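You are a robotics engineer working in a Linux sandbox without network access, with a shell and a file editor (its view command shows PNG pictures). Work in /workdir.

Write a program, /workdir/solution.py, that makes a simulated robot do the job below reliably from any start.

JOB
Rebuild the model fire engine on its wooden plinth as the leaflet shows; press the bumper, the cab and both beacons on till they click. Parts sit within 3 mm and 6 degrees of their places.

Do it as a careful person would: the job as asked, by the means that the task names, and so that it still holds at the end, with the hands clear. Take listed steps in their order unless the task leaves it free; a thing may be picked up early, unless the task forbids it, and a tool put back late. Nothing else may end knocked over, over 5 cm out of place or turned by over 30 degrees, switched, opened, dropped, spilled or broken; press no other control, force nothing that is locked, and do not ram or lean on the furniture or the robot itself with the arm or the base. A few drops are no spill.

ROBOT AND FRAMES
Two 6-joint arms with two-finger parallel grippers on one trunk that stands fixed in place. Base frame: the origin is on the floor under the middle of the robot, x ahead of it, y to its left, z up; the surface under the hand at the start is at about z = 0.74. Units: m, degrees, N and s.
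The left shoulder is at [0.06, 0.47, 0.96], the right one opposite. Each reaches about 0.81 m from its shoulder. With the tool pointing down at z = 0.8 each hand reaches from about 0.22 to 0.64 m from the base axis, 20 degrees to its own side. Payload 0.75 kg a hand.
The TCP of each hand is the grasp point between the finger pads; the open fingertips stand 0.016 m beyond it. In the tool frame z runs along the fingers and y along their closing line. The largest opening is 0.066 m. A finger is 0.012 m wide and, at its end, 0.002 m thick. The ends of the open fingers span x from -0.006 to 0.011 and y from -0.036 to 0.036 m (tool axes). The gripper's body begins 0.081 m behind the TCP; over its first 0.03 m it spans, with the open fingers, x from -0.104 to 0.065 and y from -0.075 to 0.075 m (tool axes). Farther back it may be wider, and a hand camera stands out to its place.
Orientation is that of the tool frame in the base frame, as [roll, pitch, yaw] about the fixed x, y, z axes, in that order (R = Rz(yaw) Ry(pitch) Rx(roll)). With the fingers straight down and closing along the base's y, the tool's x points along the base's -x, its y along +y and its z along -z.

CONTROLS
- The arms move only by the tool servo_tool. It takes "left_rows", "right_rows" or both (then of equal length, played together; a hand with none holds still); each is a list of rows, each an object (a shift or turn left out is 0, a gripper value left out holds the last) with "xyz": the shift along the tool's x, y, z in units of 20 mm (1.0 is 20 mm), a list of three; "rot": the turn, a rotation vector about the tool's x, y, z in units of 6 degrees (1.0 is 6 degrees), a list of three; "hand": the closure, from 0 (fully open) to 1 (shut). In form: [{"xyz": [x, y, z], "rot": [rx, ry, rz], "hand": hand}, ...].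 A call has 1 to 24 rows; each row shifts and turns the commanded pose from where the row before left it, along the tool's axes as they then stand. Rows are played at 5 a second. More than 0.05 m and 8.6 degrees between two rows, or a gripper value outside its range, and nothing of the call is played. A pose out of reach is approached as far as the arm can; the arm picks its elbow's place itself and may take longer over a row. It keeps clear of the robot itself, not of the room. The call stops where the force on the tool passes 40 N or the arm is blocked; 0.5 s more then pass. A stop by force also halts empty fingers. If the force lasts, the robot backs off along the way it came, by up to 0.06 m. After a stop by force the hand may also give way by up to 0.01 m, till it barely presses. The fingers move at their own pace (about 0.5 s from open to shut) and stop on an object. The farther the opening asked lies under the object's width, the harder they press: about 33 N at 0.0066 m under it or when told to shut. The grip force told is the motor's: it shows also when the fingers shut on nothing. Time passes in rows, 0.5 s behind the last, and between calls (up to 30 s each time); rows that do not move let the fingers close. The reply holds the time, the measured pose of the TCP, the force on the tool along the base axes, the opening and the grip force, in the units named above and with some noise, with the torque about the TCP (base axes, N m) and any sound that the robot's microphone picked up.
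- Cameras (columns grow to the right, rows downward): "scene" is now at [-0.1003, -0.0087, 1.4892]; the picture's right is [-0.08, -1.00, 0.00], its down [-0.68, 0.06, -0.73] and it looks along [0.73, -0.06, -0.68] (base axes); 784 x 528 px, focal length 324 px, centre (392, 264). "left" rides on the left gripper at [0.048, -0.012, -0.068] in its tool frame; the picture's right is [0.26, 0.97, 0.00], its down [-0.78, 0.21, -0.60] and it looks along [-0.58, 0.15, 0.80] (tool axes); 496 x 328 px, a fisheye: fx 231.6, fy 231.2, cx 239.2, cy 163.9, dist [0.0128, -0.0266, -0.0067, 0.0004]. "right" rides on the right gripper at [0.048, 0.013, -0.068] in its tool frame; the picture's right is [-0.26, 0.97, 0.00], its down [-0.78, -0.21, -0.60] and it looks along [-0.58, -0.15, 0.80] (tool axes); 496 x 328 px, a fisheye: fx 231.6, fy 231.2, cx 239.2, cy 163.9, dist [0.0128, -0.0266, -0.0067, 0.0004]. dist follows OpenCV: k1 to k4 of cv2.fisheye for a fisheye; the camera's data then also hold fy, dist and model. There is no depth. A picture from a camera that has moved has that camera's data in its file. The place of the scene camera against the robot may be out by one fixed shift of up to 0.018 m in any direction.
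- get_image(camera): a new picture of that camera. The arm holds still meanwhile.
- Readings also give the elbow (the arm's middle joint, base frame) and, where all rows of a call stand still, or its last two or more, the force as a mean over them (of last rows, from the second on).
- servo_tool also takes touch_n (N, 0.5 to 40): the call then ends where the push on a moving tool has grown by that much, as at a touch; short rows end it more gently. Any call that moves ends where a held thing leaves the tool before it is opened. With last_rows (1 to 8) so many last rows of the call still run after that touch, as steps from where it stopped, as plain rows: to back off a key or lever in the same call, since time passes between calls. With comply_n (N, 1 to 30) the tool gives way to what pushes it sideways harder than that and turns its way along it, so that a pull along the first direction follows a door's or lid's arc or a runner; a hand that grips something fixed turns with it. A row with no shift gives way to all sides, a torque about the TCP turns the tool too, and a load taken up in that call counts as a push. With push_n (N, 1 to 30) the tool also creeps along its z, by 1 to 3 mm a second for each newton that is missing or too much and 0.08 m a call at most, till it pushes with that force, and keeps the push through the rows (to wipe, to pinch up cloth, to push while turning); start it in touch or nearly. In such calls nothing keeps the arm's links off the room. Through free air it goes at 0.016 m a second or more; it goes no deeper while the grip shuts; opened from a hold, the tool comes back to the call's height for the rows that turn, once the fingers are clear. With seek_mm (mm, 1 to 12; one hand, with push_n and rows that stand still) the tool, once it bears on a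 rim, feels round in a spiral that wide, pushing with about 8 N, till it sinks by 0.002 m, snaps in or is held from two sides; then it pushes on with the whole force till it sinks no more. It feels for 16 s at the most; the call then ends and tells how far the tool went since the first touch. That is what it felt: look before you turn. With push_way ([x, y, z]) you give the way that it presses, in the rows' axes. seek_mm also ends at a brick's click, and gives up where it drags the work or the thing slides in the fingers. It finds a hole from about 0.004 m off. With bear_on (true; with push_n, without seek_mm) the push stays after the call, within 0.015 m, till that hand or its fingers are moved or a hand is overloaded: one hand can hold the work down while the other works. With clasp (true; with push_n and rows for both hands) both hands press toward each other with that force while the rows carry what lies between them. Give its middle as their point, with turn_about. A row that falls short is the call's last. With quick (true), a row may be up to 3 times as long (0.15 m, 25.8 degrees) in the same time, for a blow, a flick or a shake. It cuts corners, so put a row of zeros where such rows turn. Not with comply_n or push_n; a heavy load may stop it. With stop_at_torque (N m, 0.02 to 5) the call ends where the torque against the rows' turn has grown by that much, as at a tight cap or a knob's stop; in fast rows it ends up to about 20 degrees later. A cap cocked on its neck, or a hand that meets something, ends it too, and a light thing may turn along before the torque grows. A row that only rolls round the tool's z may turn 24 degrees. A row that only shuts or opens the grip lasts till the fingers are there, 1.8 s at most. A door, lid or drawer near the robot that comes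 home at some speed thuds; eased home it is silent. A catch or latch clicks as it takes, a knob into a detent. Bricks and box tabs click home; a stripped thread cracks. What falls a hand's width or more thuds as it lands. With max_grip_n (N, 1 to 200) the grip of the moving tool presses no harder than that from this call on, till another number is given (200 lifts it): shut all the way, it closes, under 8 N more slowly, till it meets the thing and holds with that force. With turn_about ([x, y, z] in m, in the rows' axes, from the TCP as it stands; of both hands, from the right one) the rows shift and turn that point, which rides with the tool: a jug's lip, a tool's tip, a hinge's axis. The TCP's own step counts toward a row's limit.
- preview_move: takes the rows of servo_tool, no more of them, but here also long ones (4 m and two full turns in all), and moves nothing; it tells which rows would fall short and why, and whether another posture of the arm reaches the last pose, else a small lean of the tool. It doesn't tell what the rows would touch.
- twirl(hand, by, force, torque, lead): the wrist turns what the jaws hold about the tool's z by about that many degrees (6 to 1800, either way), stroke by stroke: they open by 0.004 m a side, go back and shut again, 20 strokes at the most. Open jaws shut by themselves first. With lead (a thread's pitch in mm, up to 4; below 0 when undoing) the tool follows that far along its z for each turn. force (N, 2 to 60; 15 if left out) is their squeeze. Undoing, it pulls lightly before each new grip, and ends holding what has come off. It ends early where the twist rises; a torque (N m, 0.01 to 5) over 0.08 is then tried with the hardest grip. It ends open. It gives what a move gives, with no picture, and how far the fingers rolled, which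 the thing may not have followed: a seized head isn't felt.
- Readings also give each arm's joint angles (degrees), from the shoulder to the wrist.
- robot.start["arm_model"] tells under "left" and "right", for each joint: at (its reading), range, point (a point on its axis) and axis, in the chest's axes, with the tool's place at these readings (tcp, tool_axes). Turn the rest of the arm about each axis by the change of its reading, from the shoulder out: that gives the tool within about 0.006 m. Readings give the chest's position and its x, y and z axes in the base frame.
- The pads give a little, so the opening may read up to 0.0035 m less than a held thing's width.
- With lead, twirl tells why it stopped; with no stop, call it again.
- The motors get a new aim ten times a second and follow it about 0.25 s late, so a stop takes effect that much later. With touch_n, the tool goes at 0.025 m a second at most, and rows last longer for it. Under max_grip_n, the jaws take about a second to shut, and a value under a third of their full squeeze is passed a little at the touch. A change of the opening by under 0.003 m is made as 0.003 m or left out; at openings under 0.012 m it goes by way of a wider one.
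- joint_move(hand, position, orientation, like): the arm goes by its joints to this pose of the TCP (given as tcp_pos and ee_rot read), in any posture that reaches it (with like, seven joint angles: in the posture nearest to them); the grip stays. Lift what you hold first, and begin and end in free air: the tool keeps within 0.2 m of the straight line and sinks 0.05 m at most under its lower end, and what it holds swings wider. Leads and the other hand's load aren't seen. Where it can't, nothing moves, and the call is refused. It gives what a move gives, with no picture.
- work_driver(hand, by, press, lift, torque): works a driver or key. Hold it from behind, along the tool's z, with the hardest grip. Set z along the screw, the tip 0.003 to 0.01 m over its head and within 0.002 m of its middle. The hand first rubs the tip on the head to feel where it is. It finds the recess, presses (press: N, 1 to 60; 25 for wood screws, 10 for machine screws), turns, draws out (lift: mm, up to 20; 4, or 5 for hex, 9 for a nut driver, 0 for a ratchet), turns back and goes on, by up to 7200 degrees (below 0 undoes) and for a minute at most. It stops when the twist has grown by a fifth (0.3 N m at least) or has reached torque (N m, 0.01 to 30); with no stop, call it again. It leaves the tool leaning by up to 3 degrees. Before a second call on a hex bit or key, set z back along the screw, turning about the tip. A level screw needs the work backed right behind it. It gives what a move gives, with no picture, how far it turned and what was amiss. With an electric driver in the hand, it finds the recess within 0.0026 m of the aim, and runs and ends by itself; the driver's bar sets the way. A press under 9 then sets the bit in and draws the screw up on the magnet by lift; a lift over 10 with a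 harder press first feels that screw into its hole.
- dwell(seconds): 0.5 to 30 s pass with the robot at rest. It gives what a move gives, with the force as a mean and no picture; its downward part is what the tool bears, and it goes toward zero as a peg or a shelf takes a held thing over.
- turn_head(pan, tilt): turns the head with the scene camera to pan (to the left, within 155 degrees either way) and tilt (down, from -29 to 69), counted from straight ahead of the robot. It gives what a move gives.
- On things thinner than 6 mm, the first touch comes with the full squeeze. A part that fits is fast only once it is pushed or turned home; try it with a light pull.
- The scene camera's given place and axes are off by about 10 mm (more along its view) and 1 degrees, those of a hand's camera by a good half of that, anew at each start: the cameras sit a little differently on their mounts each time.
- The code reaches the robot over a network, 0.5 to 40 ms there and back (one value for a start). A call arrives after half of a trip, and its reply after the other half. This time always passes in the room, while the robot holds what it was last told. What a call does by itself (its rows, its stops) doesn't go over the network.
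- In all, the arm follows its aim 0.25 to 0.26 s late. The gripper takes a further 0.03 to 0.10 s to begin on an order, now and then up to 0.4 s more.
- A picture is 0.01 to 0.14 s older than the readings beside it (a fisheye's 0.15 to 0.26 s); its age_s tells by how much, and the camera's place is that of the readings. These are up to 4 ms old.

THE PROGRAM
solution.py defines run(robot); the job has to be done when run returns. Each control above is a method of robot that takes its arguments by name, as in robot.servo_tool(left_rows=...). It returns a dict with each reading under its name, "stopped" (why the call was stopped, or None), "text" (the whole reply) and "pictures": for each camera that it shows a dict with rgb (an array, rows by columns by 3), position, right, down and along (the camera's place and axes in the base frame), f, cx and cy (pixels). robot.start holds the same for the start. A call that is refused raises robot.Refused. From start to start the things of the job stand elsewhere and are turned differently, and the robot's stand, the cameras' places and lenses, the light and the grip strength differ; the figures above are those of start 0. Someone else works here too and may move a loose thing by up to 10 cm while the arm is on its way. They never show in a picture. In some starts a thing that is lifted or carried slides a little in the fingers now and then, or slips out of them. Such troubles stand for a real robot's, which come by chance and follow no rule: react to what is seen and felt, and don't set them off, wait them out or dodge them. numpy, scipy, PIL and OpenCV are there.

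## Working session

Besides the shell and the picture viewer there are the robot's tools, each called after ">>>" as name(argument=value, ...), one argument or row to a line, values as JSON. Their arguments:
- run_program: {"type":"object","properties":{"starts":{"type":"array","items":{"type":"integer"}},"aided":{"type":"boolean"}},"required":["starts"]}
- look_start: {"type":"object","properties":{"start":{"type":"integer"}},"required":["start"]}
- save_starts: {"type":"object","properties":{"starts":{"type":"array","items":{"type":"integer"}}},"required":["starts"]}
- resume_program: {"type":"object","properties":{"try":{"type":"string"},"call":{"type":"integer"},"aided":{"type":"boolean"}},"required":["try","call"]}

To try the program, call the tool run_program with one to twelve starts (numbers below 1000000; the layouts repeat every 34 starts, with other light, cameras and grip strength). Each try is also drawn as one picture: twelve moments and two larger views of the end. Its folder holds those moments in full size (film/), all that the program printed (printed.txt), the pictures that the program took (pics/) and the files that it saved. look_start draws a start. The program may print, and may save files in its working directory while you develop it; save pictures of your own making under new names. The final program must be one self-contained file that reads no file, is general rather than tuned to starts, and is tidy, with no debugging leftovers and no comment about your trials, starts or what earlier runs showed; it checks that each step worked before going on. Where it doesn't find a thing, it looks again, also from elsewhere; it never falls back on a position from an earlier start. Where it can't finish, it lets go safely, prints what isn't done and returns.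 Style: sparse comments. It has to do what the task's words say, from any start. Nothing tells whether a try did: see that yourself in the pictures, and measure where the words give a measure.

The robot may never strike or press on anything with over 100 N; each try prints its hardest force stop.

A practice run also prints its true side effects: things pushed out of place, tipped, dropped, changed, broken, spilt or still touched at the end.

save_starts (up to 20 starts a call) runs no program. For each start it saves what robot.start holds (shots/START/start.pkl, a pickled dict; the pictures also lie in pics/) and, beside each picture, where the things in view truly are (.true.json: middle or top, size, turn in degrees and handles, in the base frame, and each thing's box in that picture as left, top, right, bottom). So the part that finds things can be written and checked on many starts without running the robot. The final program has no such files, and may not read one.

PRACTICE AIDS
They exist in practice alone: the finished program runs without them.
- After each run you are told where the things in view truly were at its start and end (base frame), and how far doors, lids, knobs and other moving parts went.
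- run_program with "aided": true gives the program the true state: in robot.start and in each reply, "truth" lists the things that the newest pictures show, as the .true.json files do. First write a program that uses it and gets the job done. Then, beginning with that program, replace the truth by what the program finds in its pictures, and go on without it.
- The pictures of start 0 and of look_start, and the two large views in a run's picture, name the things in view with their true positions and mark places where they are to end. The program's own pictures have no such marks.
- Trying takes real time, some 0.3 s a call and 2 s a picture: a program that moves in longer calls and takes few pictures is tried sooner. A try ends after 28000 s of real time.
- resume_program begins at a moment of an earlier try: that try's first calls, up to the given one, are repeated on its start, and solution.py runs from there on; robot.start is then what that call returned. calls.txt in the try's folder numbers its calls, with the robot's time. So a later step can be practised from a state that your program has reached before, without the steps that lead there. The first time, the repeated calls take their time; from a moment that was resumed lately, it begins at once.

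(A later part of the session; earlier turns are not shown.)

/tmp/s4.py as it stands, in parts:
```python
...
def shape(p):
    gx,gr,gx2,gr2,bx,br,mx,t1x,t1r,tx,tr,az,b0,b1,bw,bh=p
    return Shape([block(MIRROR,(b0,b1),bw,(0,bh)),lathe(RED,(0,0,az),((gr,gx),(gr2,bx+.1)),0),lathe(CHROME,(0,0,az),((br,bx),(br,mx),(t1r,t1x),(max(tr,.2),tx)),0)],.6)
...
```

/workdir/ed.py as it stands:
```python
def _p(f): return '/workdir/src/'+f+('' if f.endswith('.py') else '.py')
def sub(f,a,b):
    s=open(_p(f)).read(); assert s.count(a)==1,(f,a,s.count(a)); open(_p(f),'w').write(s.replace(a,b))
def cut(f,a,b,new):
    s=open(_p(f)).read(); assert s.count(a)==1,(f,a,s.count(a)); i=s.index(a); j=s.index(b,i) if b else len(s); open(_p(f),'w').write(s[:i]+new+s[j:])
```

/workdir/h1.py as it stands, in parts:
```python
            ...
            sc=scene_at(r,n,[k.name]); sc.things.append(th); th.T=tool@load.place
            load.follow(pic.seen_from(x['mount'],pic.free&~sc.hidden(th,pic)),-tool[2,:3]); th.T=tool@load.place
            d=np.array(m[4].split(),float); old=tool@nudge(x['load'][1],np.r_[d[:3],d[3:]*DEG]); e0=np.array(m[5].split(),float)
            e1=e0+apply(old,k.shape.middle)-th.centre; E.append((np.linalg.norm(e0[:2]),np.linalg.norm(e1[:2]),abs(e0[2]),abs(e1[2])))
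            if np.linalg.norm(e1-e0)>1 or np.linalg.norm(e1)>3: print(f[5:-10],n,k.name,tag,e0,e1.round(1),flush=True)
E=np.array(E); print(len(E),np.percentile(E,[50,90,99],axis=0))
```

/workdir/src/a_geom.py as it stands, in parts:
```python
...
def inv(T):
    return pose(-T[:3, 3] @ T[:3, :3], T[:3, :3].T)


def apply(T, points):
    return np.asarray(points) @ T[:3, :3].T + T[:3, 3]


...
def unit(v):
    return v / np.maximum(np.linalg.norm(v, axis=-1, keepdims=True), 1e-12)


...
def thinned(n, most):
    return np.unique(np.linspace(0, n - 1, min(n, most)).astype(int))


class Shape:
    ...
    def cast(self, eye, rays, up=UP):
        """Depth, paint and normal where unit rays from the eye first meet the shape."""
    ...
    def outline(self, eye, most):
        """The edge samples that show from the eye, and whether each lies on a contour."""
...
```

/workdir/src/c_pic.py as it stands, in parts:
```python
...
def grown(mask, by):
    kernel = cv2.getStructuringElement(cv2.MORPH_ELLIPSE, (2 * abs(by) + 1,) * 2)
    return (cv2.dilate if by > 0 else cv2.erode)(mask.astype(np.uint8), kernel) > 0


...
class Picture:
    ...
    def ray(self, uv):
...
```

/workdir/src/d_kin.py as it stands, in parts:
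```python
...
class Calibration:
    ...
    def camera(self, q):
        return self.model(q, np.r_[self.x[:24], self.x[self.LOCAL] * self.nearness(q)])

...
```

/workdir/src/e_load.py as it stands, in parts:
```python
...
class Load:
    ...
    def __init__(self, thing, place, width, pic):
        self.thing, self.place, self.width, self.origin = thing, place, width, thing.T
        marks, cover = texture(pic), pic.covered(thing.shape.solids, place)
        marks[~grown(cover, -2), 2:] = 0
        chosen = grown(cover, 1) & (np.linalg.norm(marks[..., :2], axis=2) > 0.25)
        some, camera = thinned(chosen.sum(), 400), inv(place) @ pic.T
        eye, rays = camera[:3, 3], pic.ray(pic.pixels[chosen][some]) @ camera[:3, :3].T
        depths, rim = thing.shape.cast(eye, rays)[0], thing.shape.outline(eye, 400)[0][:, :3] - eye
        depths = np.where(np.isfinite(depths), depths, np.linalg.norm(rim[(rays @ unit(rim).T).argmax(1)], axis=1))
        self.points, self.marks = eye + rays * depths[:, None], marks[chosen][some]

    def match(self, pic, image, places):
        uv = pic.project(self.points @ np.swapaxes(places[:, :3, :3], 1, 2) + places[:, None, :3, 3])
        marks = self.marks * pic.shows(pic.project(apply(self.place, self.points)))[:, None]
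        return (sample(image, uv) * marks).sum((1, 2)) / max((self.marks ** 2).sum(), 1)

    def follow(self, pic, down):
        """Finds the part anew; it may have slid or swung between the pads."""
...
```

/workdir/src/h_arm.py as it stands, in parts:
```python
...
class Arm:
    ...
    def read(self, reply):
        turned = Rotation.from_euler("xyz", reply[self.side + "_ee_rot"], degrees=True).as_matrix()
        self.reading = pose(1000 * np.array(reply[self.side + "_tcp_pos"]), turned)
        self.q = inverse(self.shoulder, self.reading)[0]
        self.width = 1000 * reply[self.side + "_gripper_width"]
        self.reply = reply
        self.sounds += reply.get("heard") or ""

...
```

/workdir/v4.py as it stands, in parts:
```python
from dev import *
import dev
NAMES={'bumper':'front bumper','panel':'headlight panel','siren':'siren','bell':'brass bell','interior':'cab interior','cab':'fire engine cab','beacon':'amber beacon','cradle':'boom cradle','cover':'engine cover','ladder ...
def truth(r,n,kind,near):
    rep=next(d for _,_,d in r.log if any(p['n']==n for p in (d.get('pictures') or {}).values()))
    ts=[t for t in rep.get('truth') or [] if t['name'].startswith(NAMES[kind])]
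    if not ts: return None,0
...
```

```bash
cd /workdir && cat > /tmp/e3.py <<'EOF'
from ed import *
cut('e_load',"        chosen = grown(cover, 1)","    def match",'''        camera = inv(place) @ pic.T
        eye, spots = camera[:3, 3], np.argwhere(grown(cover, 1) & (np.linalg.norm(marks[..., :2], axis=2) > 0.25))
        rim = thing.shape.outline(eye, 400)[0][:, :3] - eye
        apart, nearest = KDTree(unit(rim)).query(rays := pic.ray(pic.pixels[tuple(spots.T)]) @ camera[:3, :3].T)
        # Gleams wander over a glossy face, so its edges count for more.
        some = np.concatenate([i[thinned(len(i), count)] for i, count in (
            (np.flatnonzero(apart < 0.012), 300), (np.flatnonzero(apart >= 0.012), 100))])
        depths = thing.shape.cast(eye, rays[some])[0]
        depths = np.where(np.isfinite(depths), depths, np.linalg.norm(rim[nearest[some]], axis=1))
        self.points, self.marks = eye + rays[some] * depths[:, None], marks[tuple(spots[some].T)]

''')
EOF
./py /tmp/e3.py; head -22 src/a_geom.py; grep -n "def thinned" -A4 src/*.py; grep -n "self.pixels" src/c_pic.py | head -3
```

```text
"""Builds the model fire engine on its plinth, step by step as the leaflet shows.

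Lengths are in mm, angles in radians, poses are 4 x 4 matrices. The world frame lies in the
middle of the work board's top; the board's printed grid tells where a hand camera truly is.
"""
import contextlib
import copy
import functools
import itertools
from collections import Counter

import cv2
import numpy as np
from scipy.optimize import linear_sum_assignment
from scipy.spatial import ConvexHull
from scipy.spatial.transform import Rotation

DEG = np.pi / 180
UP = np.array([0.0, 0.0, 1.0])


# Geometry
src/a_geom.py:94:def thinned(n, most):
src/a_geom.py-95-    return np.unique(np.linspace(0, n - 1, min(n, most)).astype(int))
src/a_geom.py-96-
src/a_geom.py-97-
src/a_geom.py-98-class Shape:
45:        self.pixels = pixel_grid(w, h)
49:            self.free &= np.linalg.norm(self.pixels - [w / 2, h / 2], axis=2) < 0.475 * w
```

```bash
cd /workdir && sed -i 's/from scipy.spatial import ConvexHull/from scipy.spatial import ConvexHull, KDTree/' src/a_geom.py && sed -i 's/if np.linalg.norm(e1-e0)>1 or np.linalg.norm(e1)>3: print/if np.linalg.norm(e0)>12: E.pop()\n            elif np.linalg.norm(e1-e0)>1.3 or np.linalg.norm(e1)>3: print/' h1.py && (./py h1.py 031 021 > /tmp/h1a.txt 2>&1 &) ; ./py h1.py 022 023 > /tmp/h1b.txt 2>&1; sleep 15; cat /tmp/h1a.txt /tmp/h1b.txt
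```

```text
021_start109 48 panel held 0.37>0.71 [-0.8 -0.8  2.5] [-3.5 -1.2  2.5]
021_start109 49 panel held 0.37>0.71 [-0.8 -0.4  2.3] [-3.4 -0.8  2.3]
021_start109 110 cradle held 0.83>0.83 [-3.2  0.1 -0.3] [-3.2  0.1 -0.3]
021_start111 62 bell held 0.58>0.64 [ 0.5 -0.2 -2.6] [ 0.1 -0.5  1.6]
021_start111 133 main boom held 0.68>0.70 [ 0.2  1.1 -3. ] [ 0.2  1.  -1.1]
021_start111 134 main boom held 0.68>0.70 [-0.1  0.8 -2.1] [-0.1  0.8  0.2]
021_start111 135 main boom held 0.68>0.70 [-0.6  1.1 -2.5] [-0.6  1.1 -0.9]
021_start114 59 siren held 0.21>0.25 [-0.  -0.4  3. ] [ 0.1 -0.5  3. ]
031_start129 51 panel held 0.86>0.86 [-0.6 -0.9  0.2] [-0.6 -0.5 -1.1]
031_start129 52 panel held 0.86>0.86 [-0.5 -0.7 -0.2] [-0.5 -0.1 -1.9]
031_start129 89 cab held 0.75>0.75 [-0.5 -6.  -0.4] [-0.5 -0.3 -0.7]
031_start129 90 cab held 0.75>0.75 [-0.5 -5.6  0.8] [-0.7  0.  -0.2]
031_start129 91 cab held 0.75>0.75 [ 0.7 -5.5 -0.1] [ 0.4 -0.6 -1.2]
031_start129 92 cab held 0.75>0.75 [ 0.4 -5.1  0.1] [ 0.1 -0.2 -1.1]
031_start129 93 cab held 0.75>0.75 [-0.1 -4.6  0.6] [-0.3  0.2 -1.1]
031_start129 94 cab held 0.75>0.75 [ 0.1 -5.4  0.6] [-0.1 -0.6 -1.2]
031_start129 95 cab held 0.75>0.75 [-0.2 -4.7  0.8] [-0.4  0.1 -0.8]
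031_start129 96 cab held 0.75>0.75 [ 0.4 -4.4  0.9] [ 0.2 -0.  -0.7]
031_start129 97 cab held 0.75>0.75 [ 0.6 -4.6  1. ] [ 0.4 -0.3 -0.7]
031_start129 98 cab held 0.75>0.75 [ 0.8 -4.2  0.9] [ 0.6  0.  -0.8]
031_start129 99 cab held 0.75>0.75 [-0. -5.  1.] [-0.2 -0.5 -0.3]
031_start130 149 beacon held 0.01>0.59 [ 0.6 -2.5  0.2] [-0.7 -0.2 -0.2]
031_start130 150 beacon held 0.01>0.59 [ 1.5 -2.6  0.5] [ 0.2 -0.2  0. ]
031_start130 151 beacon held 0.01>0.59 [ 1.6 -2.3 -0.5] [ 0.3  0.  -1. ]
031_start130 152 beacon held 0.01>0.59 [ 1.6 -2.9  0.2] [ 0.2 -0.4 -0.3]
031_start130 153 beacon held 0.01>0.59 [ 1.1 -2.8 -0.1] [-0.2 -0.4 -0.6]
031_start131 70 siren held 0.30>0.61 [ 0.8 -0.3  0.6] [-1.1 -0.5  0.5]
031_start131 71 siren held 0.30>0.61 [ 1.4 -0.8  1.3] [-0.5 -1.   1.2]
031_start132 50 panel held 0.66>0.67 [-0.6 -0.5 -2.6] [-0.6 -1.   1.8]
031_start133 79 beacon held 0.15>0.69 [-0.1 -0.2 -0.5] [-0.8  0.3  0.6]
031_start133 130 basket boom held 0.77>0.77 [ 0.1  0.2 -3. ] [ 0.1  0.  -1.6]
031_start133 131 basket boom held 0.77>0.77 [-0.1  0.2 -2.8] [-0.1  0.  -1.4]
356 [[0.61 0.6  0.5  0.48]
 [1.28 1.11 1.3  1.23]
 [5.24 2.22 2.69 2.47]]
022_start102 77 cab held 0.67>0.71 [-0.4 -0.5  0.7] [-0.3  0.3 -0.5]
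022_start107 47 bumper held 0.32>0.32 [ 8.7 -1.9  8. ] [ 8.7 -1.9  8. ]
022_start107 82 siren held 0.48>0.52 [-0.6 -0.5  0.1] [-0.5 -0.5  6.9]
022_start107 83 siren held 0.48>0.52 [-1.1 -0.6  0.5] [-1.  -0.6  7.3]
022_start107 84 siren held 0.48>0.52 [-0.3 -0.5  1.2] [-0.1 -0.6  8.2]
022_start107 89 bell held 0.24>0.65 [ 2.1 -1.9  0.4] [1.1 0.7 0.5]
022_start107 125 beacon held 0.08>0.58 [-0.3 -0.8  0.4] [-1.2 -1.3  1.3]
022_start107 203 main boom held 0.86>0.86 [ 1.  -2.8  0.7] [ 1.  -2.8  0.7]
023_start123 74 bell held 0.30>0.72 [ 3.   0.8 -1.4] [ 0.8  0.3 -1.1]
023_start123 75 bell held 0.30>0.72 [ 2.1  0.6 -1.2] [-0.2  0.1 -0.9]
023_start123 76 bell held 0.30>0.72 [ 2.4  0.  -0.7] [ 0.2 -0.5 -0.5]
023_start123 77 bell held 0.30>0.72 [ 2.8  0.2 -0. ] [ 0.7 -0.2 -0.5]
023_start123 78 bell held 0.30>0.72 [ 2.9  0.3 -0.4] [ 0.9 -0.1 -1.2]
023_start123 151 basket boom held 0.65>0.65 [ 0.1 -0.  -3.1] [ 0.1  0.  -3.1]
023_start124 62 bell held 0.88>0.88 [-1.7 -0.2 -0.9] [0.1 0.3 0.3]
023_start124 63 bell held 0.88>0.88 [-1.1 -0.2 -1.3] [ 0.7  0.3 -0.1]
023_start124 64 bell held 0.88>0.88 [-1.6 -0.3 -0.7] [0.2 0.2 0.5]
023_start124 65 bell held 0.88>0.88 [-1.7 -0.7  8.8] [ 0.1 -0.2  4.9]
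023_start128 109 ladder held 0.48>0.49 [ 0.5 -0.5 -3.5] [ 0.6 -0.5 -3.1]
380 [[0.58 0.59 0.4  0.49]
 [1.46 1.26 1.4  1.47]
 [2.85 2.42 3.02 5.3 ]]
```

```bash
cd /workdir && cat > /tmp/h2.py <<'EOF'
src=open('/workdir/h1.py').read()
src=src.replace("E=[]\n","E=[]\nimport dev\nLAST=[]\ndev.note=lambda *a: LAST.append(a)\n",1)
src=src.replace("elif np.linalg.norm(e1-e0)>1.3 or np.linalg.norm(e1)>3: print(","elif np.linalg.norm(apply(load.place-before,k.shape.middle))>1.5: print(apply(load.place-before,k.shape.middle).round(1),LAST[-1][1:],").replace("load.follow(","before=load.place; load.follow(")
exec(src)
EOF
(./py /tmp/h2.py 031 021 > /tmp/h1a.txt 2>&1 &) ; ./py /tmp/h2.py 022 023 > /tmp/h1b.txt 2>&1; sleep 15; cat /tmp/h1a.txt /tmp/h1b.txt | sed 's/np.int64//' | cut -c1-200
```

```text
[ 0.3 -0.   2. ] ((1), 'match 0.68/0.61 share 0.64/0.46') 021_start109 41 bumper held 0.69>0.70 [ 0.3 -0.1 -0.6] [ 0.3 -0.1 -0.6]
[0.2 0.1 2.1] ((7), 'match 0.57/0.50 share 0.67/0.42') 021_start111 115 ladder held 0.59>0.60 [-0.4 -0.3 -0. ] [-0.5 -0.3  0. ]
[-0.6  0.   1.8] ((1), 'match 0.55/0.48 share 0.61/0.48') 021_start111 133 main boom held 0.68>0.70 [ 0.2  1.1 -3. ] [ 0.2  1.  -1.1]
[ 0.6 -0.   2.2] ((1), 'match 0.76/0.67 share 0.46/0.45') 021_start117 71 panel held 0.43>0.44 [-0.1 -2.2  0.2] [-0.2 -2.   0.1]
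[-0.1 -0.   4.5] ((1), 'match 0.64/0.41 share 0.54/0.35') 031_start129 83 interior held 0.58>0.58 [-0.5 -0.3  1. ] [-0.1 -0.3  1.1]
[ 5.3 -0.1  1.8] ((1), 'match 0.67/0.22 share 0.77/0.24') 031_start129 89 cab held 0.75>0.75 [-0.5 -6.  -0.4] [-0.5 -0.3 -0.7]
[-0.9 -0.   1.8] ((1), 'match 0.73/0.69 share 0.78/0.55') 031_start129 136 ladder held 0.77>0.77 [0.2 0.1 0.2] [0.2 0.1 0.2]
[ 1.3 -0.   2.3] ((1), 'match 0.60/0.32 share 0.58/0.27') 031_start130 49 bumper held 0.55>0.56 [ 0.  -0.2  0.2] [ 0.  -0.2  0.2]
[-1.4  0.   3.5] ((2), 'match 0.48/0.41 share 0.71/0.71') 031_start132 50 panel held 0.66>0.67 [-0.6 -0.5 -2.6] [-0.6 -1.   1.8]
[-0.  -0.   3.6] ((1), 'match 0.66/0.53 share 0.62/0.34') 031_start132 123 turret held 0.77>0.77 [-0.3 -0.2 -0.4] [-0.3 -0.2 -0.4]
[-1.2  0.   5.9] ((4), 'match 0.71/0.52 share 0.49/0.34') 031_start133 130 basket boom held 0.77>0.77 [ 0.1  0.2 -3. ] [ 0.1  0.  -1.6]
[ 0.4 -0.   1.6] ((1), 'match 0.62/0.56 share 0.66/0.41') 031_start134 45 bumper held 0.65>0.66 [ 0.4 -0.4  0.5] [ 0.3 -0.3  0.8]
[-1.2  0.1  2.1] ((2), 'match 0.78/0.74 share 0.78/0.47') 031_start134 100 cover held 0.96>0.96 [-0.  -0.8 -0.2] [-0.  -0.8 -0.2]
[ 0.6 -0.   6.3] ((1), 'match 0.59/0.24 share 0.61/0.35') 031_start134 124 turret held 0.71>0.71 [-0.  -0.6  0.2] [ 0.  -0.6  0.2]
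356 [[0.61 0.6  0.5  0.48]
 [1.28 1.11 1.3  1.23]
 [5.24 2.22 2.69 2.47]]
[ 0.9 -0.   6.6] ((1), 'match 0.28/0.21 share 0.39/0.35') 022_start107 82 siren held 0.48>0.52 [-0.6 -0.5  0.1] [-0.5 -0.5  6.9]
[1.1 0.  4.1] ((6), 'match 0.06/0.12 share 0.34/0.00') 023_start124 65 bell held 0.88>0.88 [-1.7 -0.7  8.8] [ 0.1 -0.2  4.9]
[-0.2  0.   3.2] ((1), 'match 0.70/0.57 share 0.80/0.33') 023_start126 118 ladder held 0.74>0.74 [-0.   1.   1.6] [-0.   1.   1.2]
[ 0.6 -0.   2.5] ((1), 'match 0.48/0.29 share 0.66/0.34') 023_start126 124 locker held 0.79>0.79 [ 0.3  0.4 -0.7] [0.3 0.4 0.1]
380 [[0.58 0.59 0.4  0.49]
 [1.46 1.26 1.4  1.47]
 [2.85 2.42 3.02 5.3 ]]
```

```bash
cd /workdir && ls && wc -l src/*.py && cat src/e_load.py
```

```text
__pycache__
bn.py
both.sh
c1.py
c2.py
cfit.py
ck.py
crops.py
d1.py
d2.py
d3.py
d4.py
d5.py
dev.py
e1.py
e2.py
e3.py
ed.py
f1.py
fake.py
fake2.py
ffit.py
fin.py
g1.py
g2.py
h1.py
k1.py
lay.py
mfit.py
mk.sh
mon.sh
n.sh
o3.py
old
ortho.py
p1.py
p2.py
p3.py
p4.py
p5.py
p6.py
pfit.py
pics
pk.py
plot.py
prep.py
py
q1.py
q2.py
q3.py
q4.py
q5.py
q6.py
r1.py
r2.py
r3.py
r4.py
r5.py
r6.py
r7.py
runs
s1.py
shots
solution.py
src
start0
t1.py
t10.py
t11.py
t2.py
t3.py
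t4.py
t5.py
t6.py
t7.py
t8.py
t9.py
tab.py
tab2.py
tab3.py
u1.py
u2.py
u3.py
u4.py
u5.py
u6.py
u7.py
util.py
v
v1.py
v2.py
v3.py
v4.py
v5.py
w1.py
   214 src/a_geom.py
    24 src/b_prim.py
   246 src/b_qkit.py
   217 src/c_pic.py
   105 src/d_kin.py
    69 src/e_fit.py
    69 src/e_load.py
   174 src/f_find.py
   285 src/g_scene.py
   293 src/h_arm.py
   202 src/i_plan.py
   165 src/k_look.py
   386 src/m_job.py
   125 src/x_log.py
    30 src/y1.py
  2604 total


def texture(pic):
    """At each pixel, the run of the edge there and the slope of the brightness."""
    g = np.log(blur(pic.rgb, 0.8) + 20)
    gx, gy = (cv2.Sobel(g, cv2.CV_32F, *d, scale=1 / 8) for d in ((1, 0), (0, 1)))
    xx, yy, xy = (gx * gx).sum(2), (gy * gy).sum(2), (gx * gy).sum(2)
    norm = xx + yy + 0.03 ** 2
    slopes = [d.sum(2) * np.sqrt(norm / 3) for d in (gx, gy)]
    return np.dstack([xx - yy, 2 * xy, *slopes]) * (pic.free / norm)[..., None]


class Load:
    """A part in a hand, and how it looked when it was gripped. Its pictures are seen from the tool's frame."""

    def __init__(self, thing, place, width, pic):
        self.thing, self.place, self.width, self.origin = thing, place, width, thing.T
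        marks, cover = texture(pic), pic.covered(thing.shape.solids, place)
        marks[~grown(cover, -2), 2:] = 0
        camera = inv(place) @ pic.T
        eye, spots = camera[:3, 3], np.argwhere(grown(cover, 1) & (np.linalg.norm(marks[..., :2], axis=2) > 0.25))
        rim = thing.shape.outline(eye, 400)[0][:, :3] - eye
        apart, nearest = KDTree(unit(rim)).query(rays := pic.ray(pic.pixels[tuple(spots.T)]) @ camera[:3, :3].T)
        # Gleams wander over a glossy face, so its edges count for more.
        some = np.concatenate([i[thinned(len(i), count)] for i, count in (
            (np.flatnonzero(apart < 0.012), 300), (np.flatnonzero(apart >= 0.012), 100))])
        depths = thing.shape.cast(eye, rays[some])[0]
        depths = np.where(np.isfinite(depths), depths, np.linalg.norm(rim[nearest[some]], axis=1))
        self.points, self.marks = eye + rays[some] * depths[:, None], marks[tuple(spots[some].T)]

    def match(self, pic, image, places):
        uv = pic.project(self.points @ np.swapaxes(places[:, :3, :3], 1, 2) + places[:, None, :3, 3])
        marks = self.marks * pic.shows(pic.project(apply(self.place, self.points)))[:, None]
        return (sample(image, uv) * marks).sum((1, 2)) / max((self.marks ** 2).sum(), 1)

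    def follow(self, pic, down):
        """Finds the part anew; it may have slid or swung between the pads."""
        image, shape, view = texture(pic), self.thing.shape, [(pic, np.eye(4), [])]
        down, swing = unit(down * [1, 0, 1]), min(1 / shape.radius, 4 * DEG)
        axes = np.array([np.cross([0, 1, 0], down), down])

        def moved(place, moves):
            T = np.tile(np.eye(4), (len(moves), 1, 1))
            T[:, :3, :3] = Rotation.from_rotvec(moves[:, 2:] * [0, swing, 0]).as_matrix()
            T[:, :3, 3] = PAD + moves[:, :2] @ axes
            return T @ pose(-PAD) @ place

        def costs(places):
            T = places @ inv(self.place)
            aside, slid = axes @ (T[:, :3, :3] @ PAD + T[:, :3, 3] - PAD).T
            angle = np.abs(np.arctan2(T[:, 0, 2], T[:, 0, 0]))
            cost = 0.02 * np.abs(aside) + np.maximum(0.006 * slid, -0.02 * slid) + 0.006 * angle / swing + 0.03 * np.sqrt(angle / DEG)
            return (cost + 0.02) * np.minimum(aside ** 2 + slid ** 2 / 2 + (angle / swing) ** 2, 1)

        coarse = np.array(list(itertools.product(range(-9, 10), range(-9, 13), range(-7, 8))))
        near = np.array(list(itertools.product(np.arange(-2, 3) / 4, repeat=3)))
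        places = moved(self.place, coarse)
        merits, guesses = self.match(pic, blur(image, 1.2), places) - 0.5 * costs(places), [self.place]
        for _ in range(6):
            around = moved(places[merits.argmax()], 1.5 * near)
            guesses.append(around[(self.match(pic, image, around) - costs(around)).argmax()])
            merits[np.abs(coarse - coarse[merits.argmax()]).max(1) < 2] = -np.inf
        loose = spread(np.array([2, 0.2, 2]), np.array([0.3, 4, 0.3]))
        guesses.append(fit_shape(shape, self.place, view, loose, (10, 7, 5, 3, 2))[0])
        fits = [fit_shape(shape, guess, view, spread(np.array([0.3, 0.2, 0.2]), 0.5), (3, 2)) for guess in guesses]
        matches = [self.match(pic, image, moved(guess, near)).max() for guess in guesses]
        k = np.argmax(matches + 0.4 * np.array([fit[2] for fit in fits]) - costs(np.array(guesses)))
        note("   follow", k, "match %.2f/%.2f share %.2f/%.2f" % (matches[k], matches[0], fits[k][2], fits[0][2]))
        self.place = fits[k][0]
```

```bash
cd /workdir && cat src/m_job.py
```

```text
# The job

# Where to try in turn when a part comes to stand on its pins' tips, in units of its play.
PECKS = np.array([(0, 0), (0, 0), (1, 0), (-1, 0), (0, 1), (0, -1), (1.3, 1.3), (-1.3, -1.3), (1.3, -1.3), (-1.3, 1.3),
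                  (2.4, 0), (-2.4, 0), (0, 2.4), (0, -2.4)])


def squared(place, grasp, share=1.0):
    """Where a part at this place in the hand comes to lie when the jaws have closed on it and turned it square."""
    middle = apply(grasp, PAD)
    face = np.eye(3)[np.abs(grasp[:3, 1]).argmax()]
    axis = place[:3, :3] @ face * np.sign(face @ grasp[:3, 1])
    R = turn(share * unit(np.cross(axis, [0, 1, 0])) * np.arccos(min(axis[1], 1))) @ place[:3, :3]
    return pose(apply(place, middle) * [1, 0, 1], R) @ pose(-middle)


class Builder(Bench):
    def look_round(self):
        self.get_bearings()
        pictures = self.survey()
        self.find([CHASSIS], pictures)
        if not self.loose:
            raise Defeat("the chassis can't be found")
        self.built["chassis"], = self.loose
        self.find(PARTS, pictures)

    def build(self):
        tries, shunned = Counter(), {name: [] for name, *_ in STEPS}
        for _ in range(3):
            while step := next((step for step in STEPS if step[0] not in self.built), None):
                tries[step[0]] += 1
                if tries[step[0]] > 12:
                    raise Defeat("the %s won't go on" % step[0])
                try:
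                    self.transfer(step, shunned[step[0]])
                except Trouble as trouble:
                    note("TROUBLE", step[0], trouble)
                    self.recover(step)
                    self.review([step[2]])
            if self.review([name for name, *_ in STEPS]):
                return
        raise Defeat("parts keep coming off")

    def review(self, names):
        """Inspects those of these parts that are only set on; any that has come off is loose again."""
        for name, kind, *_ in STEPS:
            if name in names and name in self.built and not kind.press and kind is not INTERIOR:
                thing = self.built.pop(name)
                if self.inspect(thing):
                    self.built[name] = thing
        return all(name in self.built for name in names)

    def seat(self, step):
        return self.built[step[2]].T @ pose(step[3])

    def at_hand(self, kind):
        """The loose parts of this kind, once all that is in doubt has been looked into."""
        for _ in range(3):
            if self.clues or self.scene.missing([kind] * PARTS.count(kind)):
                self.find(PARTS)
            if things := [thing for thing in self.loose if thing.kind is kind]:
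                return things
        raise Defeat("the %s is nowhere to be seen" % kind.name)

    def transfer(self, step, shunned):
        """Takes the part to its seat, or to where it can be taken better."""
        things = self.at_hand(step[1])
        seat = reachable_seat(self.arms, self.scene, things[0], self.seat(step))
        if seat is None:
            raise Defeat("the %s's seat is out of reach" % step[0])
        plans = [(plan_transfer(self.arms, self.scene, thing, seat, shunned, direct=thing.lead > 0.1 or not ground(thing.centre)), thing)
                 for thing in things]
        if not any(plan for plan, _ in plans):
            plans = [(plan_fetch(self.arms, self.scene, thing, shunned), thing) for thing in things]
        plan, thing = min(plans, key=lambda pair: pair[0].cost if pair[0] else np.inf)
        if plan is None:
            raise Trouble("no hand gets at the %s" % step[0])
        arm, thing.T = plan.arm, thing.T @ plan.spin
        note("PLAN", step[0], arm.side, "cost %.1f width %.1f opening %.1f" % (plan.cost, plan.width, plan.opening), thing.centre, "->", plan.goal is not None and plan.goal[:3, 3], plan.final, (thing.T @ plan.grasp)[:3, 2])
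        shunned.append((arm, thing.T @ plan.grasp))
        self.park(but=arm)
        self.pick(thing, plan)
        shunned.pop()
        astray = offset(arm.load.place, inv(plan.grasp))
        note("   astray", fmt(astray), apply(arm.load.place @ plan.grasp, PAD) - PAD)
        if plan.goal is None or np.linalg.norm(astray[3:]) > 6 * DEG or np.linalg.norm(apply(arm.load.place @ plan.grasp, PAD) - PAD) > 3:
            plan = plan_transfer(self.arms, self.scene, thing, seat, holder=arm, direct=plan.final)
            if thing.T[2, 2] < 0.7 and (plan is None or plan.cost > 40) and (tipping := plan_tipping(arm, self.scene)):
                note("   tipping", tipping.cost, tipping.goal[2, :3])
                plan, thing.lead = tipping, 0
            if plan is None:
                raise Trouble("there is no room to set the %s down" % step[0])
        if plan.final:
            self.insert(arm, step, plan.goal)
        else:
            self.set_down(arm, plan.goal)

    def recover(self, step):
        """Draws the hands up, and sets down what they still hold."""
        for arm, attempt in itertools.product(self.arms, range(4)):
            if arm.load and (arm.width < 1.2 or attempt == 3):
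                self.lose(arm.load.thing, arm.tool[:3, 3])
                arm.load = None
            if arm.parked or attempt and not arm.load and arm.width > OPEN - 4:
                continue
            with contextlib.suppress(Trouble):
                if arm.room(arm.tool) < 15:
                    arm.glide([backed(arm.tool, 35)], pace=12)
                if not arm.load:
                    arm.grip(OPEN)
                    continue
                self.in_hand(arm, arm.look())
                plan = attempt < 2 and plan_transfer(self.arms, self.scene, arm.load.thing, self.seat(step), holder=arm, direct=False)
                self.set_down(arm, plan.goal if plan else arm.load.origin)

    def locate(self, thing, pic, shift=2.0, angle=3.0, reaches=(3, 2)):
        """Refits a loose part with a new picture; the older ones count only if they agree."""
        alone = self.scene.fit(thing, [pic], rest_prior(thing, shift, angle), reaches=reaches)[0]
        moved = np.abs(apply(alone, thing.shape.corners) - apply(thing.T, thing.shape.corners)).max() > 2 and not thing.kind.round
        thing.pictures = [pic] if moved else thing.pictures[-3:] + [pic]
        return self.scene.refit(thing, thing.pictures, rest_prior(thing, shift, angle), reaches)

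    def pick(self, thing, plan):
        arm = plan.arm

        def hold(dz=0.0):
            return backed(thing.T @ plan.grasp, dz)

        tips = apply(hold(), [(x, y * plan.opening / 2, 16) for x in (-1.1, 8.9) for y in (-1, 1)])
        clear = max(apply(thing.T, thing.shape.corners)[:, 2].max() - tips[:, 2].min(), 4) + 3
        if arm.width < OPEN - 4:
            arm.grip(OPEN)
        arm.travel(hold(max(clear + 28, TALLEST - tips[:, 2].min())))
        pic = self.look(arm, thing)
        self.locate(thing, pic, 3, 4, (6, 4, 3, 2))
        likeness = self.scene.likeness(thing, pic)
        note("   likeness %.2f" % likeness)
        if likeness < 0.6:
            self.lose(thing, thing.centre)
            raise Trouble("the %s isn't where it was" % thing.kind.name)
        self.note_strays(pic, thing.centre)
        if self.clues:
            raise Trouble("things have been moved")
        if arm.strain(hold()) == np.inf or self.scene.hand_gap(hold(), plan.opening, [thing]) < -0.5:
            raise Trouble("the %s lies otherwise than thought" % thing.kind.name)
        arm.grip(plan.opening)
        arm.glide([hold(clear + 6)])
        arm.settle(hold(clear + 2), within=1.0)
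        self.locate(thing, arm.look())
        for dz in np.arange(clear - 2, 1, -4):
            arm.step(hold(dz))
            if np.linalg.norm(arm.miss(hold(dz))[:2]) > 1.5:
                arm.settle(hold(dz), within=1.0, tries=3)
        arm.settle(hold(), within=0.8)
        if arm.miss(hold())[2] > 3.5:
            raise Trouble("the fingers don't get down round the %s" % thing.kind.name)
        arm.relax()
        if np.linalg.norm(arm.miss(hold())) > 1.8:
            arm.settle(hold(), within=0.8)
        closing = arm.tool
        arm.grip(0, max_grip_n=25)
        note("   gripped", arm.width, arm.reply[arm.side + "_grasp_force"])
        if arm.width < 1.2 or abs(arm.width - plan.width) > 3 + 0.5 * plan.width * (plan.goal is None):
            arm.grip(plan.opening)
            self.lose(thing, thing.centre)
            raise Trouble("the grip on the %s missed" % thing.kind.name)
        arm.lower(closing, PAD, 1)
        pic = arm.look()
        place = inv(arm.tool) @ thing.T
        place[1, 3] -= apply(place @ plan.grasp, PAD)[1]
        fits = []
        for share in (0, 0.33, 0.67, 1) if plan.goal is None else [0 if thing.kind.round else 1]:
            thing.T = arm.tool @ squared(place, plan.grasp, share)
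            doubt = (1.5, 4) if plan.goal is None else (np.array([0.7, 0.7, 0.2]), np.array([0.5, 0.5, 1]))
            fits.append((self.scene.refit(thing, [pic], spread(*doubt), (4, 3, 2)), thing.T))
        share, thing.T = max(fits, key=lambda fit: fit[0])
        arm.load, thing.pictures = Load(thing, inv(arm.tool) @ thing.T, arm.width, pic.seen_from(arm.mount)), []
        note("   held", pic.n, fmt(offset(arm.load.place, place)), "%.2f" % share)
        arm.glide([raised(arm.tool, 25)], pace=12)
        if plan.goal is None:
            self.in_hand(arm, arm.look())

    def in_hand(self, arm, pic):
        arm.load.thing.T = arm.tool @ arm.load.place
        arm.load.follow(pic.seen_from(arm.mount, pic.free & ~self.scene.hidden(arm.load.thing, pic)), -arm.tool[2, :3])
        arm.load.thing.T = arm.tool @ arm.load.place

    def set_down(self, arm, goal):
        load = arm.load
        arm.travel(raised(goal, 18) @ inv(load.place))
        self.in_hand(arm, arm.look())
        for dz in (9, 5, 2.5):
            arm.settle(raised(goal, dz) @ inv(load.place), within=2, tries=3)
        for dz in (1, 0, -1, -2):
            arm.step(raised(goal, dz) @ inv(load.place), learn=False)
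            if apply(arm.tool @ load.place, load.thing.shape.corners)[:, 2].min() < 0.4:
                break
        load.thing.T = resting(load.thing.shape, arm.tool @ load.place)
        self.release(arm)
        pic = self.look(arm, load.thing)
        self.locate(load.thing, pic, reaches=(5, 3, 2))
        note("   set down, likeness %.2f" % self.scene.likeness(load.thing, pic))
        if load.thing.doubtful or self.scene.likeness(load.thing, pic) < 1.1:
            self.lose(load.thing, load.thing.centre)

    def release(self, arm):
        """Opens as far as there is room, and draws back."""
        arm.relax()
        tool, thing = arm.tool, arm.load.thing
        margin = next((m for m in (16, 11, 7) if self.scene.hand_gap(tool, min(arm.width + m, OPEN), [thing], 3) > 1.5), 4)
        arm.load = None
        arm.grip(min(arm.width + margin, OPEN))
        for dz in np.arange(3, apply(thing.T, thing.shape.corners)[:, 2].max() - tool[2, 3] + 22, 4):
            arm.step(backed(tool, dz))
        arm.glide([backed(arm.tool, 30)], pace=12)
        arm.grip(OPEN)

    def watch(self, step, arm):
        """Refits the held part, the chassis and this step's carrier with a new picture."""
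        pic, chassis, carrier = arm.look(), self.built["chassis"], self.built[step[2]]
        if arm.load:
            self.in_hand(arm, pic)
            pic = pic.seen_from(pic.T, pic.free & ~grown(pic.covered(arm.load.thing.shape.solids, arm.load.thing.T), 3))
        chassis.pictures = chassis.pictures[-1:] + [pic]
        T, _, share = self.scene.fit(chassis, chassis.pictures, rest_prior(chassis, 1.0, 0.4), reaches=(4, 3, 2), most=700)
        note("   watch chassis", fmt(offset(T, chassis.T)), "%.2f" % share)
        shift = T @ inv(chassis.T)
        for thing in self.built.values():
            thing.T = T if thing is chassis else shift @ thing.T
        if carrier is not chassis:
            T, _, share = self.scene.fit(carrier, [pic], spread(np.array([0.5, 0.5, 0.1]), np.array([0.1, 0.1, 0.4])), reaches=(3, 2), most=500)
            note("   watch carrier", fmt(offset(T, carrier.T)), "%.2f" % share)
            carrier.T = T

    def insert(self, arm, step, goal):
        """Sets the held part on its pins, lets go, and presses it home if it clicks."""
        thing, twist = arm.load.thing, inv(self.seat(step)) @ goal
        arm.sounds, self.built["chassis"].pictures = "", []
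        arm.travel(raised(goal, thing.kind.mouths[0] + 22) @ inv(arm.load.place))
        self.watch(step, arm)
        with self.steadying(self.built[step[2]], arm):
            self.peck(arm, step, twist)
            thing.T = self.seat(step) @ max(thing.kind.spins, key=lambda spin: np.trace(spin.T @ twist))
            if thing.kind is BEACON:  # fingertips would slide off its dome
                arm.press(arm.load.place[:3, 3], thing.T[:3, 3])
            self.release(arm)
        if not (thing.kind.press and arm.clicked) and not self.inspect(thing, [T for T in thing.kind.mistakes if T[0, 0] < -0.9]):
            raise Trouble("the %s doesn't sit" % step[0])
        if thing.kind.press and not arm.clicked:
            self.press_home(thing)
        self.built[step[0]] = thing

    def peck(self, arm, step, twist):
        """Lowers the held part gently, here and there if need be, till it slides onto its pins."""
        load, kind = arm.load, step[1]
        mouths, low_enough = kind.mouths, 2.0 if self.built[step[2]].kind.tail else 0.5

        def aim(aside=(0, 0)):
            return nudge(self.seat(step) @ twist, np.r_[aside, 0, 0, 0, 0]) @ inv(load.place)

        for aside in PECKS * kind.play:
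            if arm.strain(aim()) == np.inf or self.scene.hand_gap(aim(), load.width, [load.thing]) < -1.5:
                raise Trouble("the %s sits badly in the hand" % step[0])
            place = load.place
            arm.settle(raised(aim(aside), mouths[0] + 4), place[:3, 3], within=0.8, tries=6)
            self.watch(step, arm)
            if np.linalg.norm(apply(load.place - place, kind.shape.middle)) > 2.5:  # to be seen better from higher up
                load.place, mouths = place, kind.mouths
                arm.glide([raised(aim(aside), mouths[0] + 22)], pace=12)
                self.watch(step, arm)
                continue
            for mouth, floor in zip(mouths, [*np.add(mouths[1:], 3.5), low_enough]):
                if (height := arm.thread(aim(aside), load.place[:3, 3], mouth, floor)) > floor:
                    break
            if height < (2.8 if kind.shape.size[0] > 80 else min(mouths[-1], 7.3) - 2.2):
                return
            mouths = kind.mouths if height > mouths[-1] + 3 else mouths[-1:]
            arm.relax()
        raise Trouble("the %s doesn't find its pins" % step[0])

    @contextlib.contextmanager
    def steadying(self, carrier, busy):
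        """Rests the other hand's fingertips on the tail of a part that would tip under the busy hand's push."""
        arm, found = next(arm for arm in self.arms if arm is not busy), None
        if carrier.kind.tail and arm.outward * (apply(carrier.T, carrier.kind.tail) - busy.tool[:3, 3])[1] > 0:
            tools, tips = touches(apply(carrier.T, carrier.kind.tail))
            apart = np.linalg.norm((tools - busy.tool)[:, :3] @ [0, 0, -130, 1], axis=1)
            with self.scene.sharing(busy.hand):
                found = cheapest(touch_strains(arm, tools) + (np.maximum(320 - apart, 0) / 25) ** 2, lambda i: (
                    0 if self.scene.hand_gap(tools[i], 0, [carrier]) > 6 else np.inf, 0), 400)
        if found is None:
            yield
            return
        touch, tip = tools[found[0]], tips[found[0]]
        note("   STEADY", touch[:3, 2], "%.1f" % found[1], apart[found[0]])
        try:
            with self.scene.sharing(busy.hand):
                self.approach(arm, touch, tip)
            arm.lower(raised(touch, 1), tip, 0)
            arm.relax()
            note("   steady at", arm.miss(touch, tip))
            with self.scene.sharing(arm.hand):
                yield
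        finally:
            with self.scene.sharing(busy.hand):
                if not arm.parked:
                    arm.glide([raised(arm.tool, 25)], pace=12)
                self.park(but=busy)
                arm.grip(OPEN)

    def approach(self, arm, touch, tip):
        """Brings the closed fingertips to just over where they are to touch."""
        arm.grip(0)
        arm.travel(raised(touch, 16))
        arm.look()
        for dz in (8, 4):
            arm.settle(raised(touch, dz), tip, within=0.6)

    def judge(self, thing, pic, mistakes):
        """How much better a picture suits a part on its seat than off it, how surely it is there, and its best place off the seat."""
        seat, shape, fits = thing.T, thing.shape, []
        lifts = [pose((0, 0, 0.8)), pose((0, 0, 7.3))] + [pose((0, 0, 4), ry(s / shape.size[0])) for s in (10, -10) if shape.size[0] > 80]
        for k, start in enumerate([*lifts, *mistakes]):
            thing.T = seat @ start
            T, _, share = self.scene.fit(thing, [pic], spread(np.array([0.4, 0.4, 0.9]), 1), reaches=(3, 2))
            seated = k < len(lifts) and apply(T - seat, shape.corners)[:, 2].max() < 3.4
            fits.append((share + red_match(shape, T, [pic]) + self.scene.favours(pic, thing, T, fits[0][2] if fits else T), seated, T))
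        thing.T = seat
        on, off = (max((fit for fit in fits if fit[1] == seated), key=lambda fit: fit[0], default=(fits[0][0] - 1, seated, seat))
                   for seated in (True, False))
        note("   SITS", thing.kind.name, pic.n, fmt(offset(on[2], seat)), "lead %.2f there %.2f" % (on[0] - off[0], self.scene.favours(pic, thing, on[2])))
        return on[0] - off[0], self.scene.favours(pic, thing, (on if on[0] > off[0] else off)[2]), off[2]

    def inspect(self, thing, mistakes=()):
        """Whether a part, seen from the side, is down on its seat. In doubt it is looked at from elsewhere too."""
        pictures, verdicts, lead, there = [], [], 0, 0
        while len(pictures) < 3 and (lead < 0.25 or there < 0):
            if not (pic := self.view(thing.centre, max(110, thing.shape.radius + 30), 48, pictures, across=thing.length)):
                break
            pictures.append(pic)
            verdicts.append(self.judge(thing, pic, mistakes))
            lead, there = np.mean([verdict[:2] for verdict in verdicts], 0)
        if there < -0.05:
            self.lose(thing, thing.centre)
        elif lead < -0.2:
            thing.T = min(verdicts, key=lambda verdict: verdict[0])[2]
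        return there >= -0.05 and lead >= -0.2

    def press_home(self, thing):
        """Presses on the part with closed fingertips till it clicks."""
        spot = apply(thing.T, thing.kind.press)
        tools, tips = touches(spot)
        costs, arm = min(((touch_strains(arm, tools), arm) for arm in self.arms), key=lambda option: option[0].min() + option[1].parked)
        for _ in range(6):
            found = cheapest(costs, lambda i: (0.3 * max(4 - self.scene.hand_gap(tools[i], 0, [thing], 4), 0) ** 2, 0), 400)
            if found is None:
                break
            touch, tip = tools[found[0]], tips[found[0]]
            note("   PRESS", thing.kind.name, touch[:3, 2], touch[:3, 0], "%.1f" % found[1])
            costs += np.abs(tools - touch)[:, :3, :3].max((1, 2)) < 0.6
            self.park(but=arm)
            self.approach(arm, touch, tip)
            arm.sounds = ""
            for dz in (2, 0, -1):
                arm.step(raised(touch, dz), tip, learn=False)
            arm.press(tip, spot)
            arm.glide([raised(touch, 25)], pace=12)
            arm.grip(OPEN)
            if arm.clicked:
                return
            if not self.inspect(thing):
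                raise Trouble("the %s came off under the fingers" % thing.kind.name)
        print("No click was heard from the %s." % thing.kind.name)


def run(robot):
    builder = Builder(robot)
    try:
        builder.look_round()
        builder.build()
    except (Trouble, Defeat) as trouble:
        print("Stopped: %s. Not done: %s." % (trouble, ", ".join(name for name, *_ in STEPS if name not in builder.built)))
    with contextlib.suppress(Trouble):
        builder.park()
```

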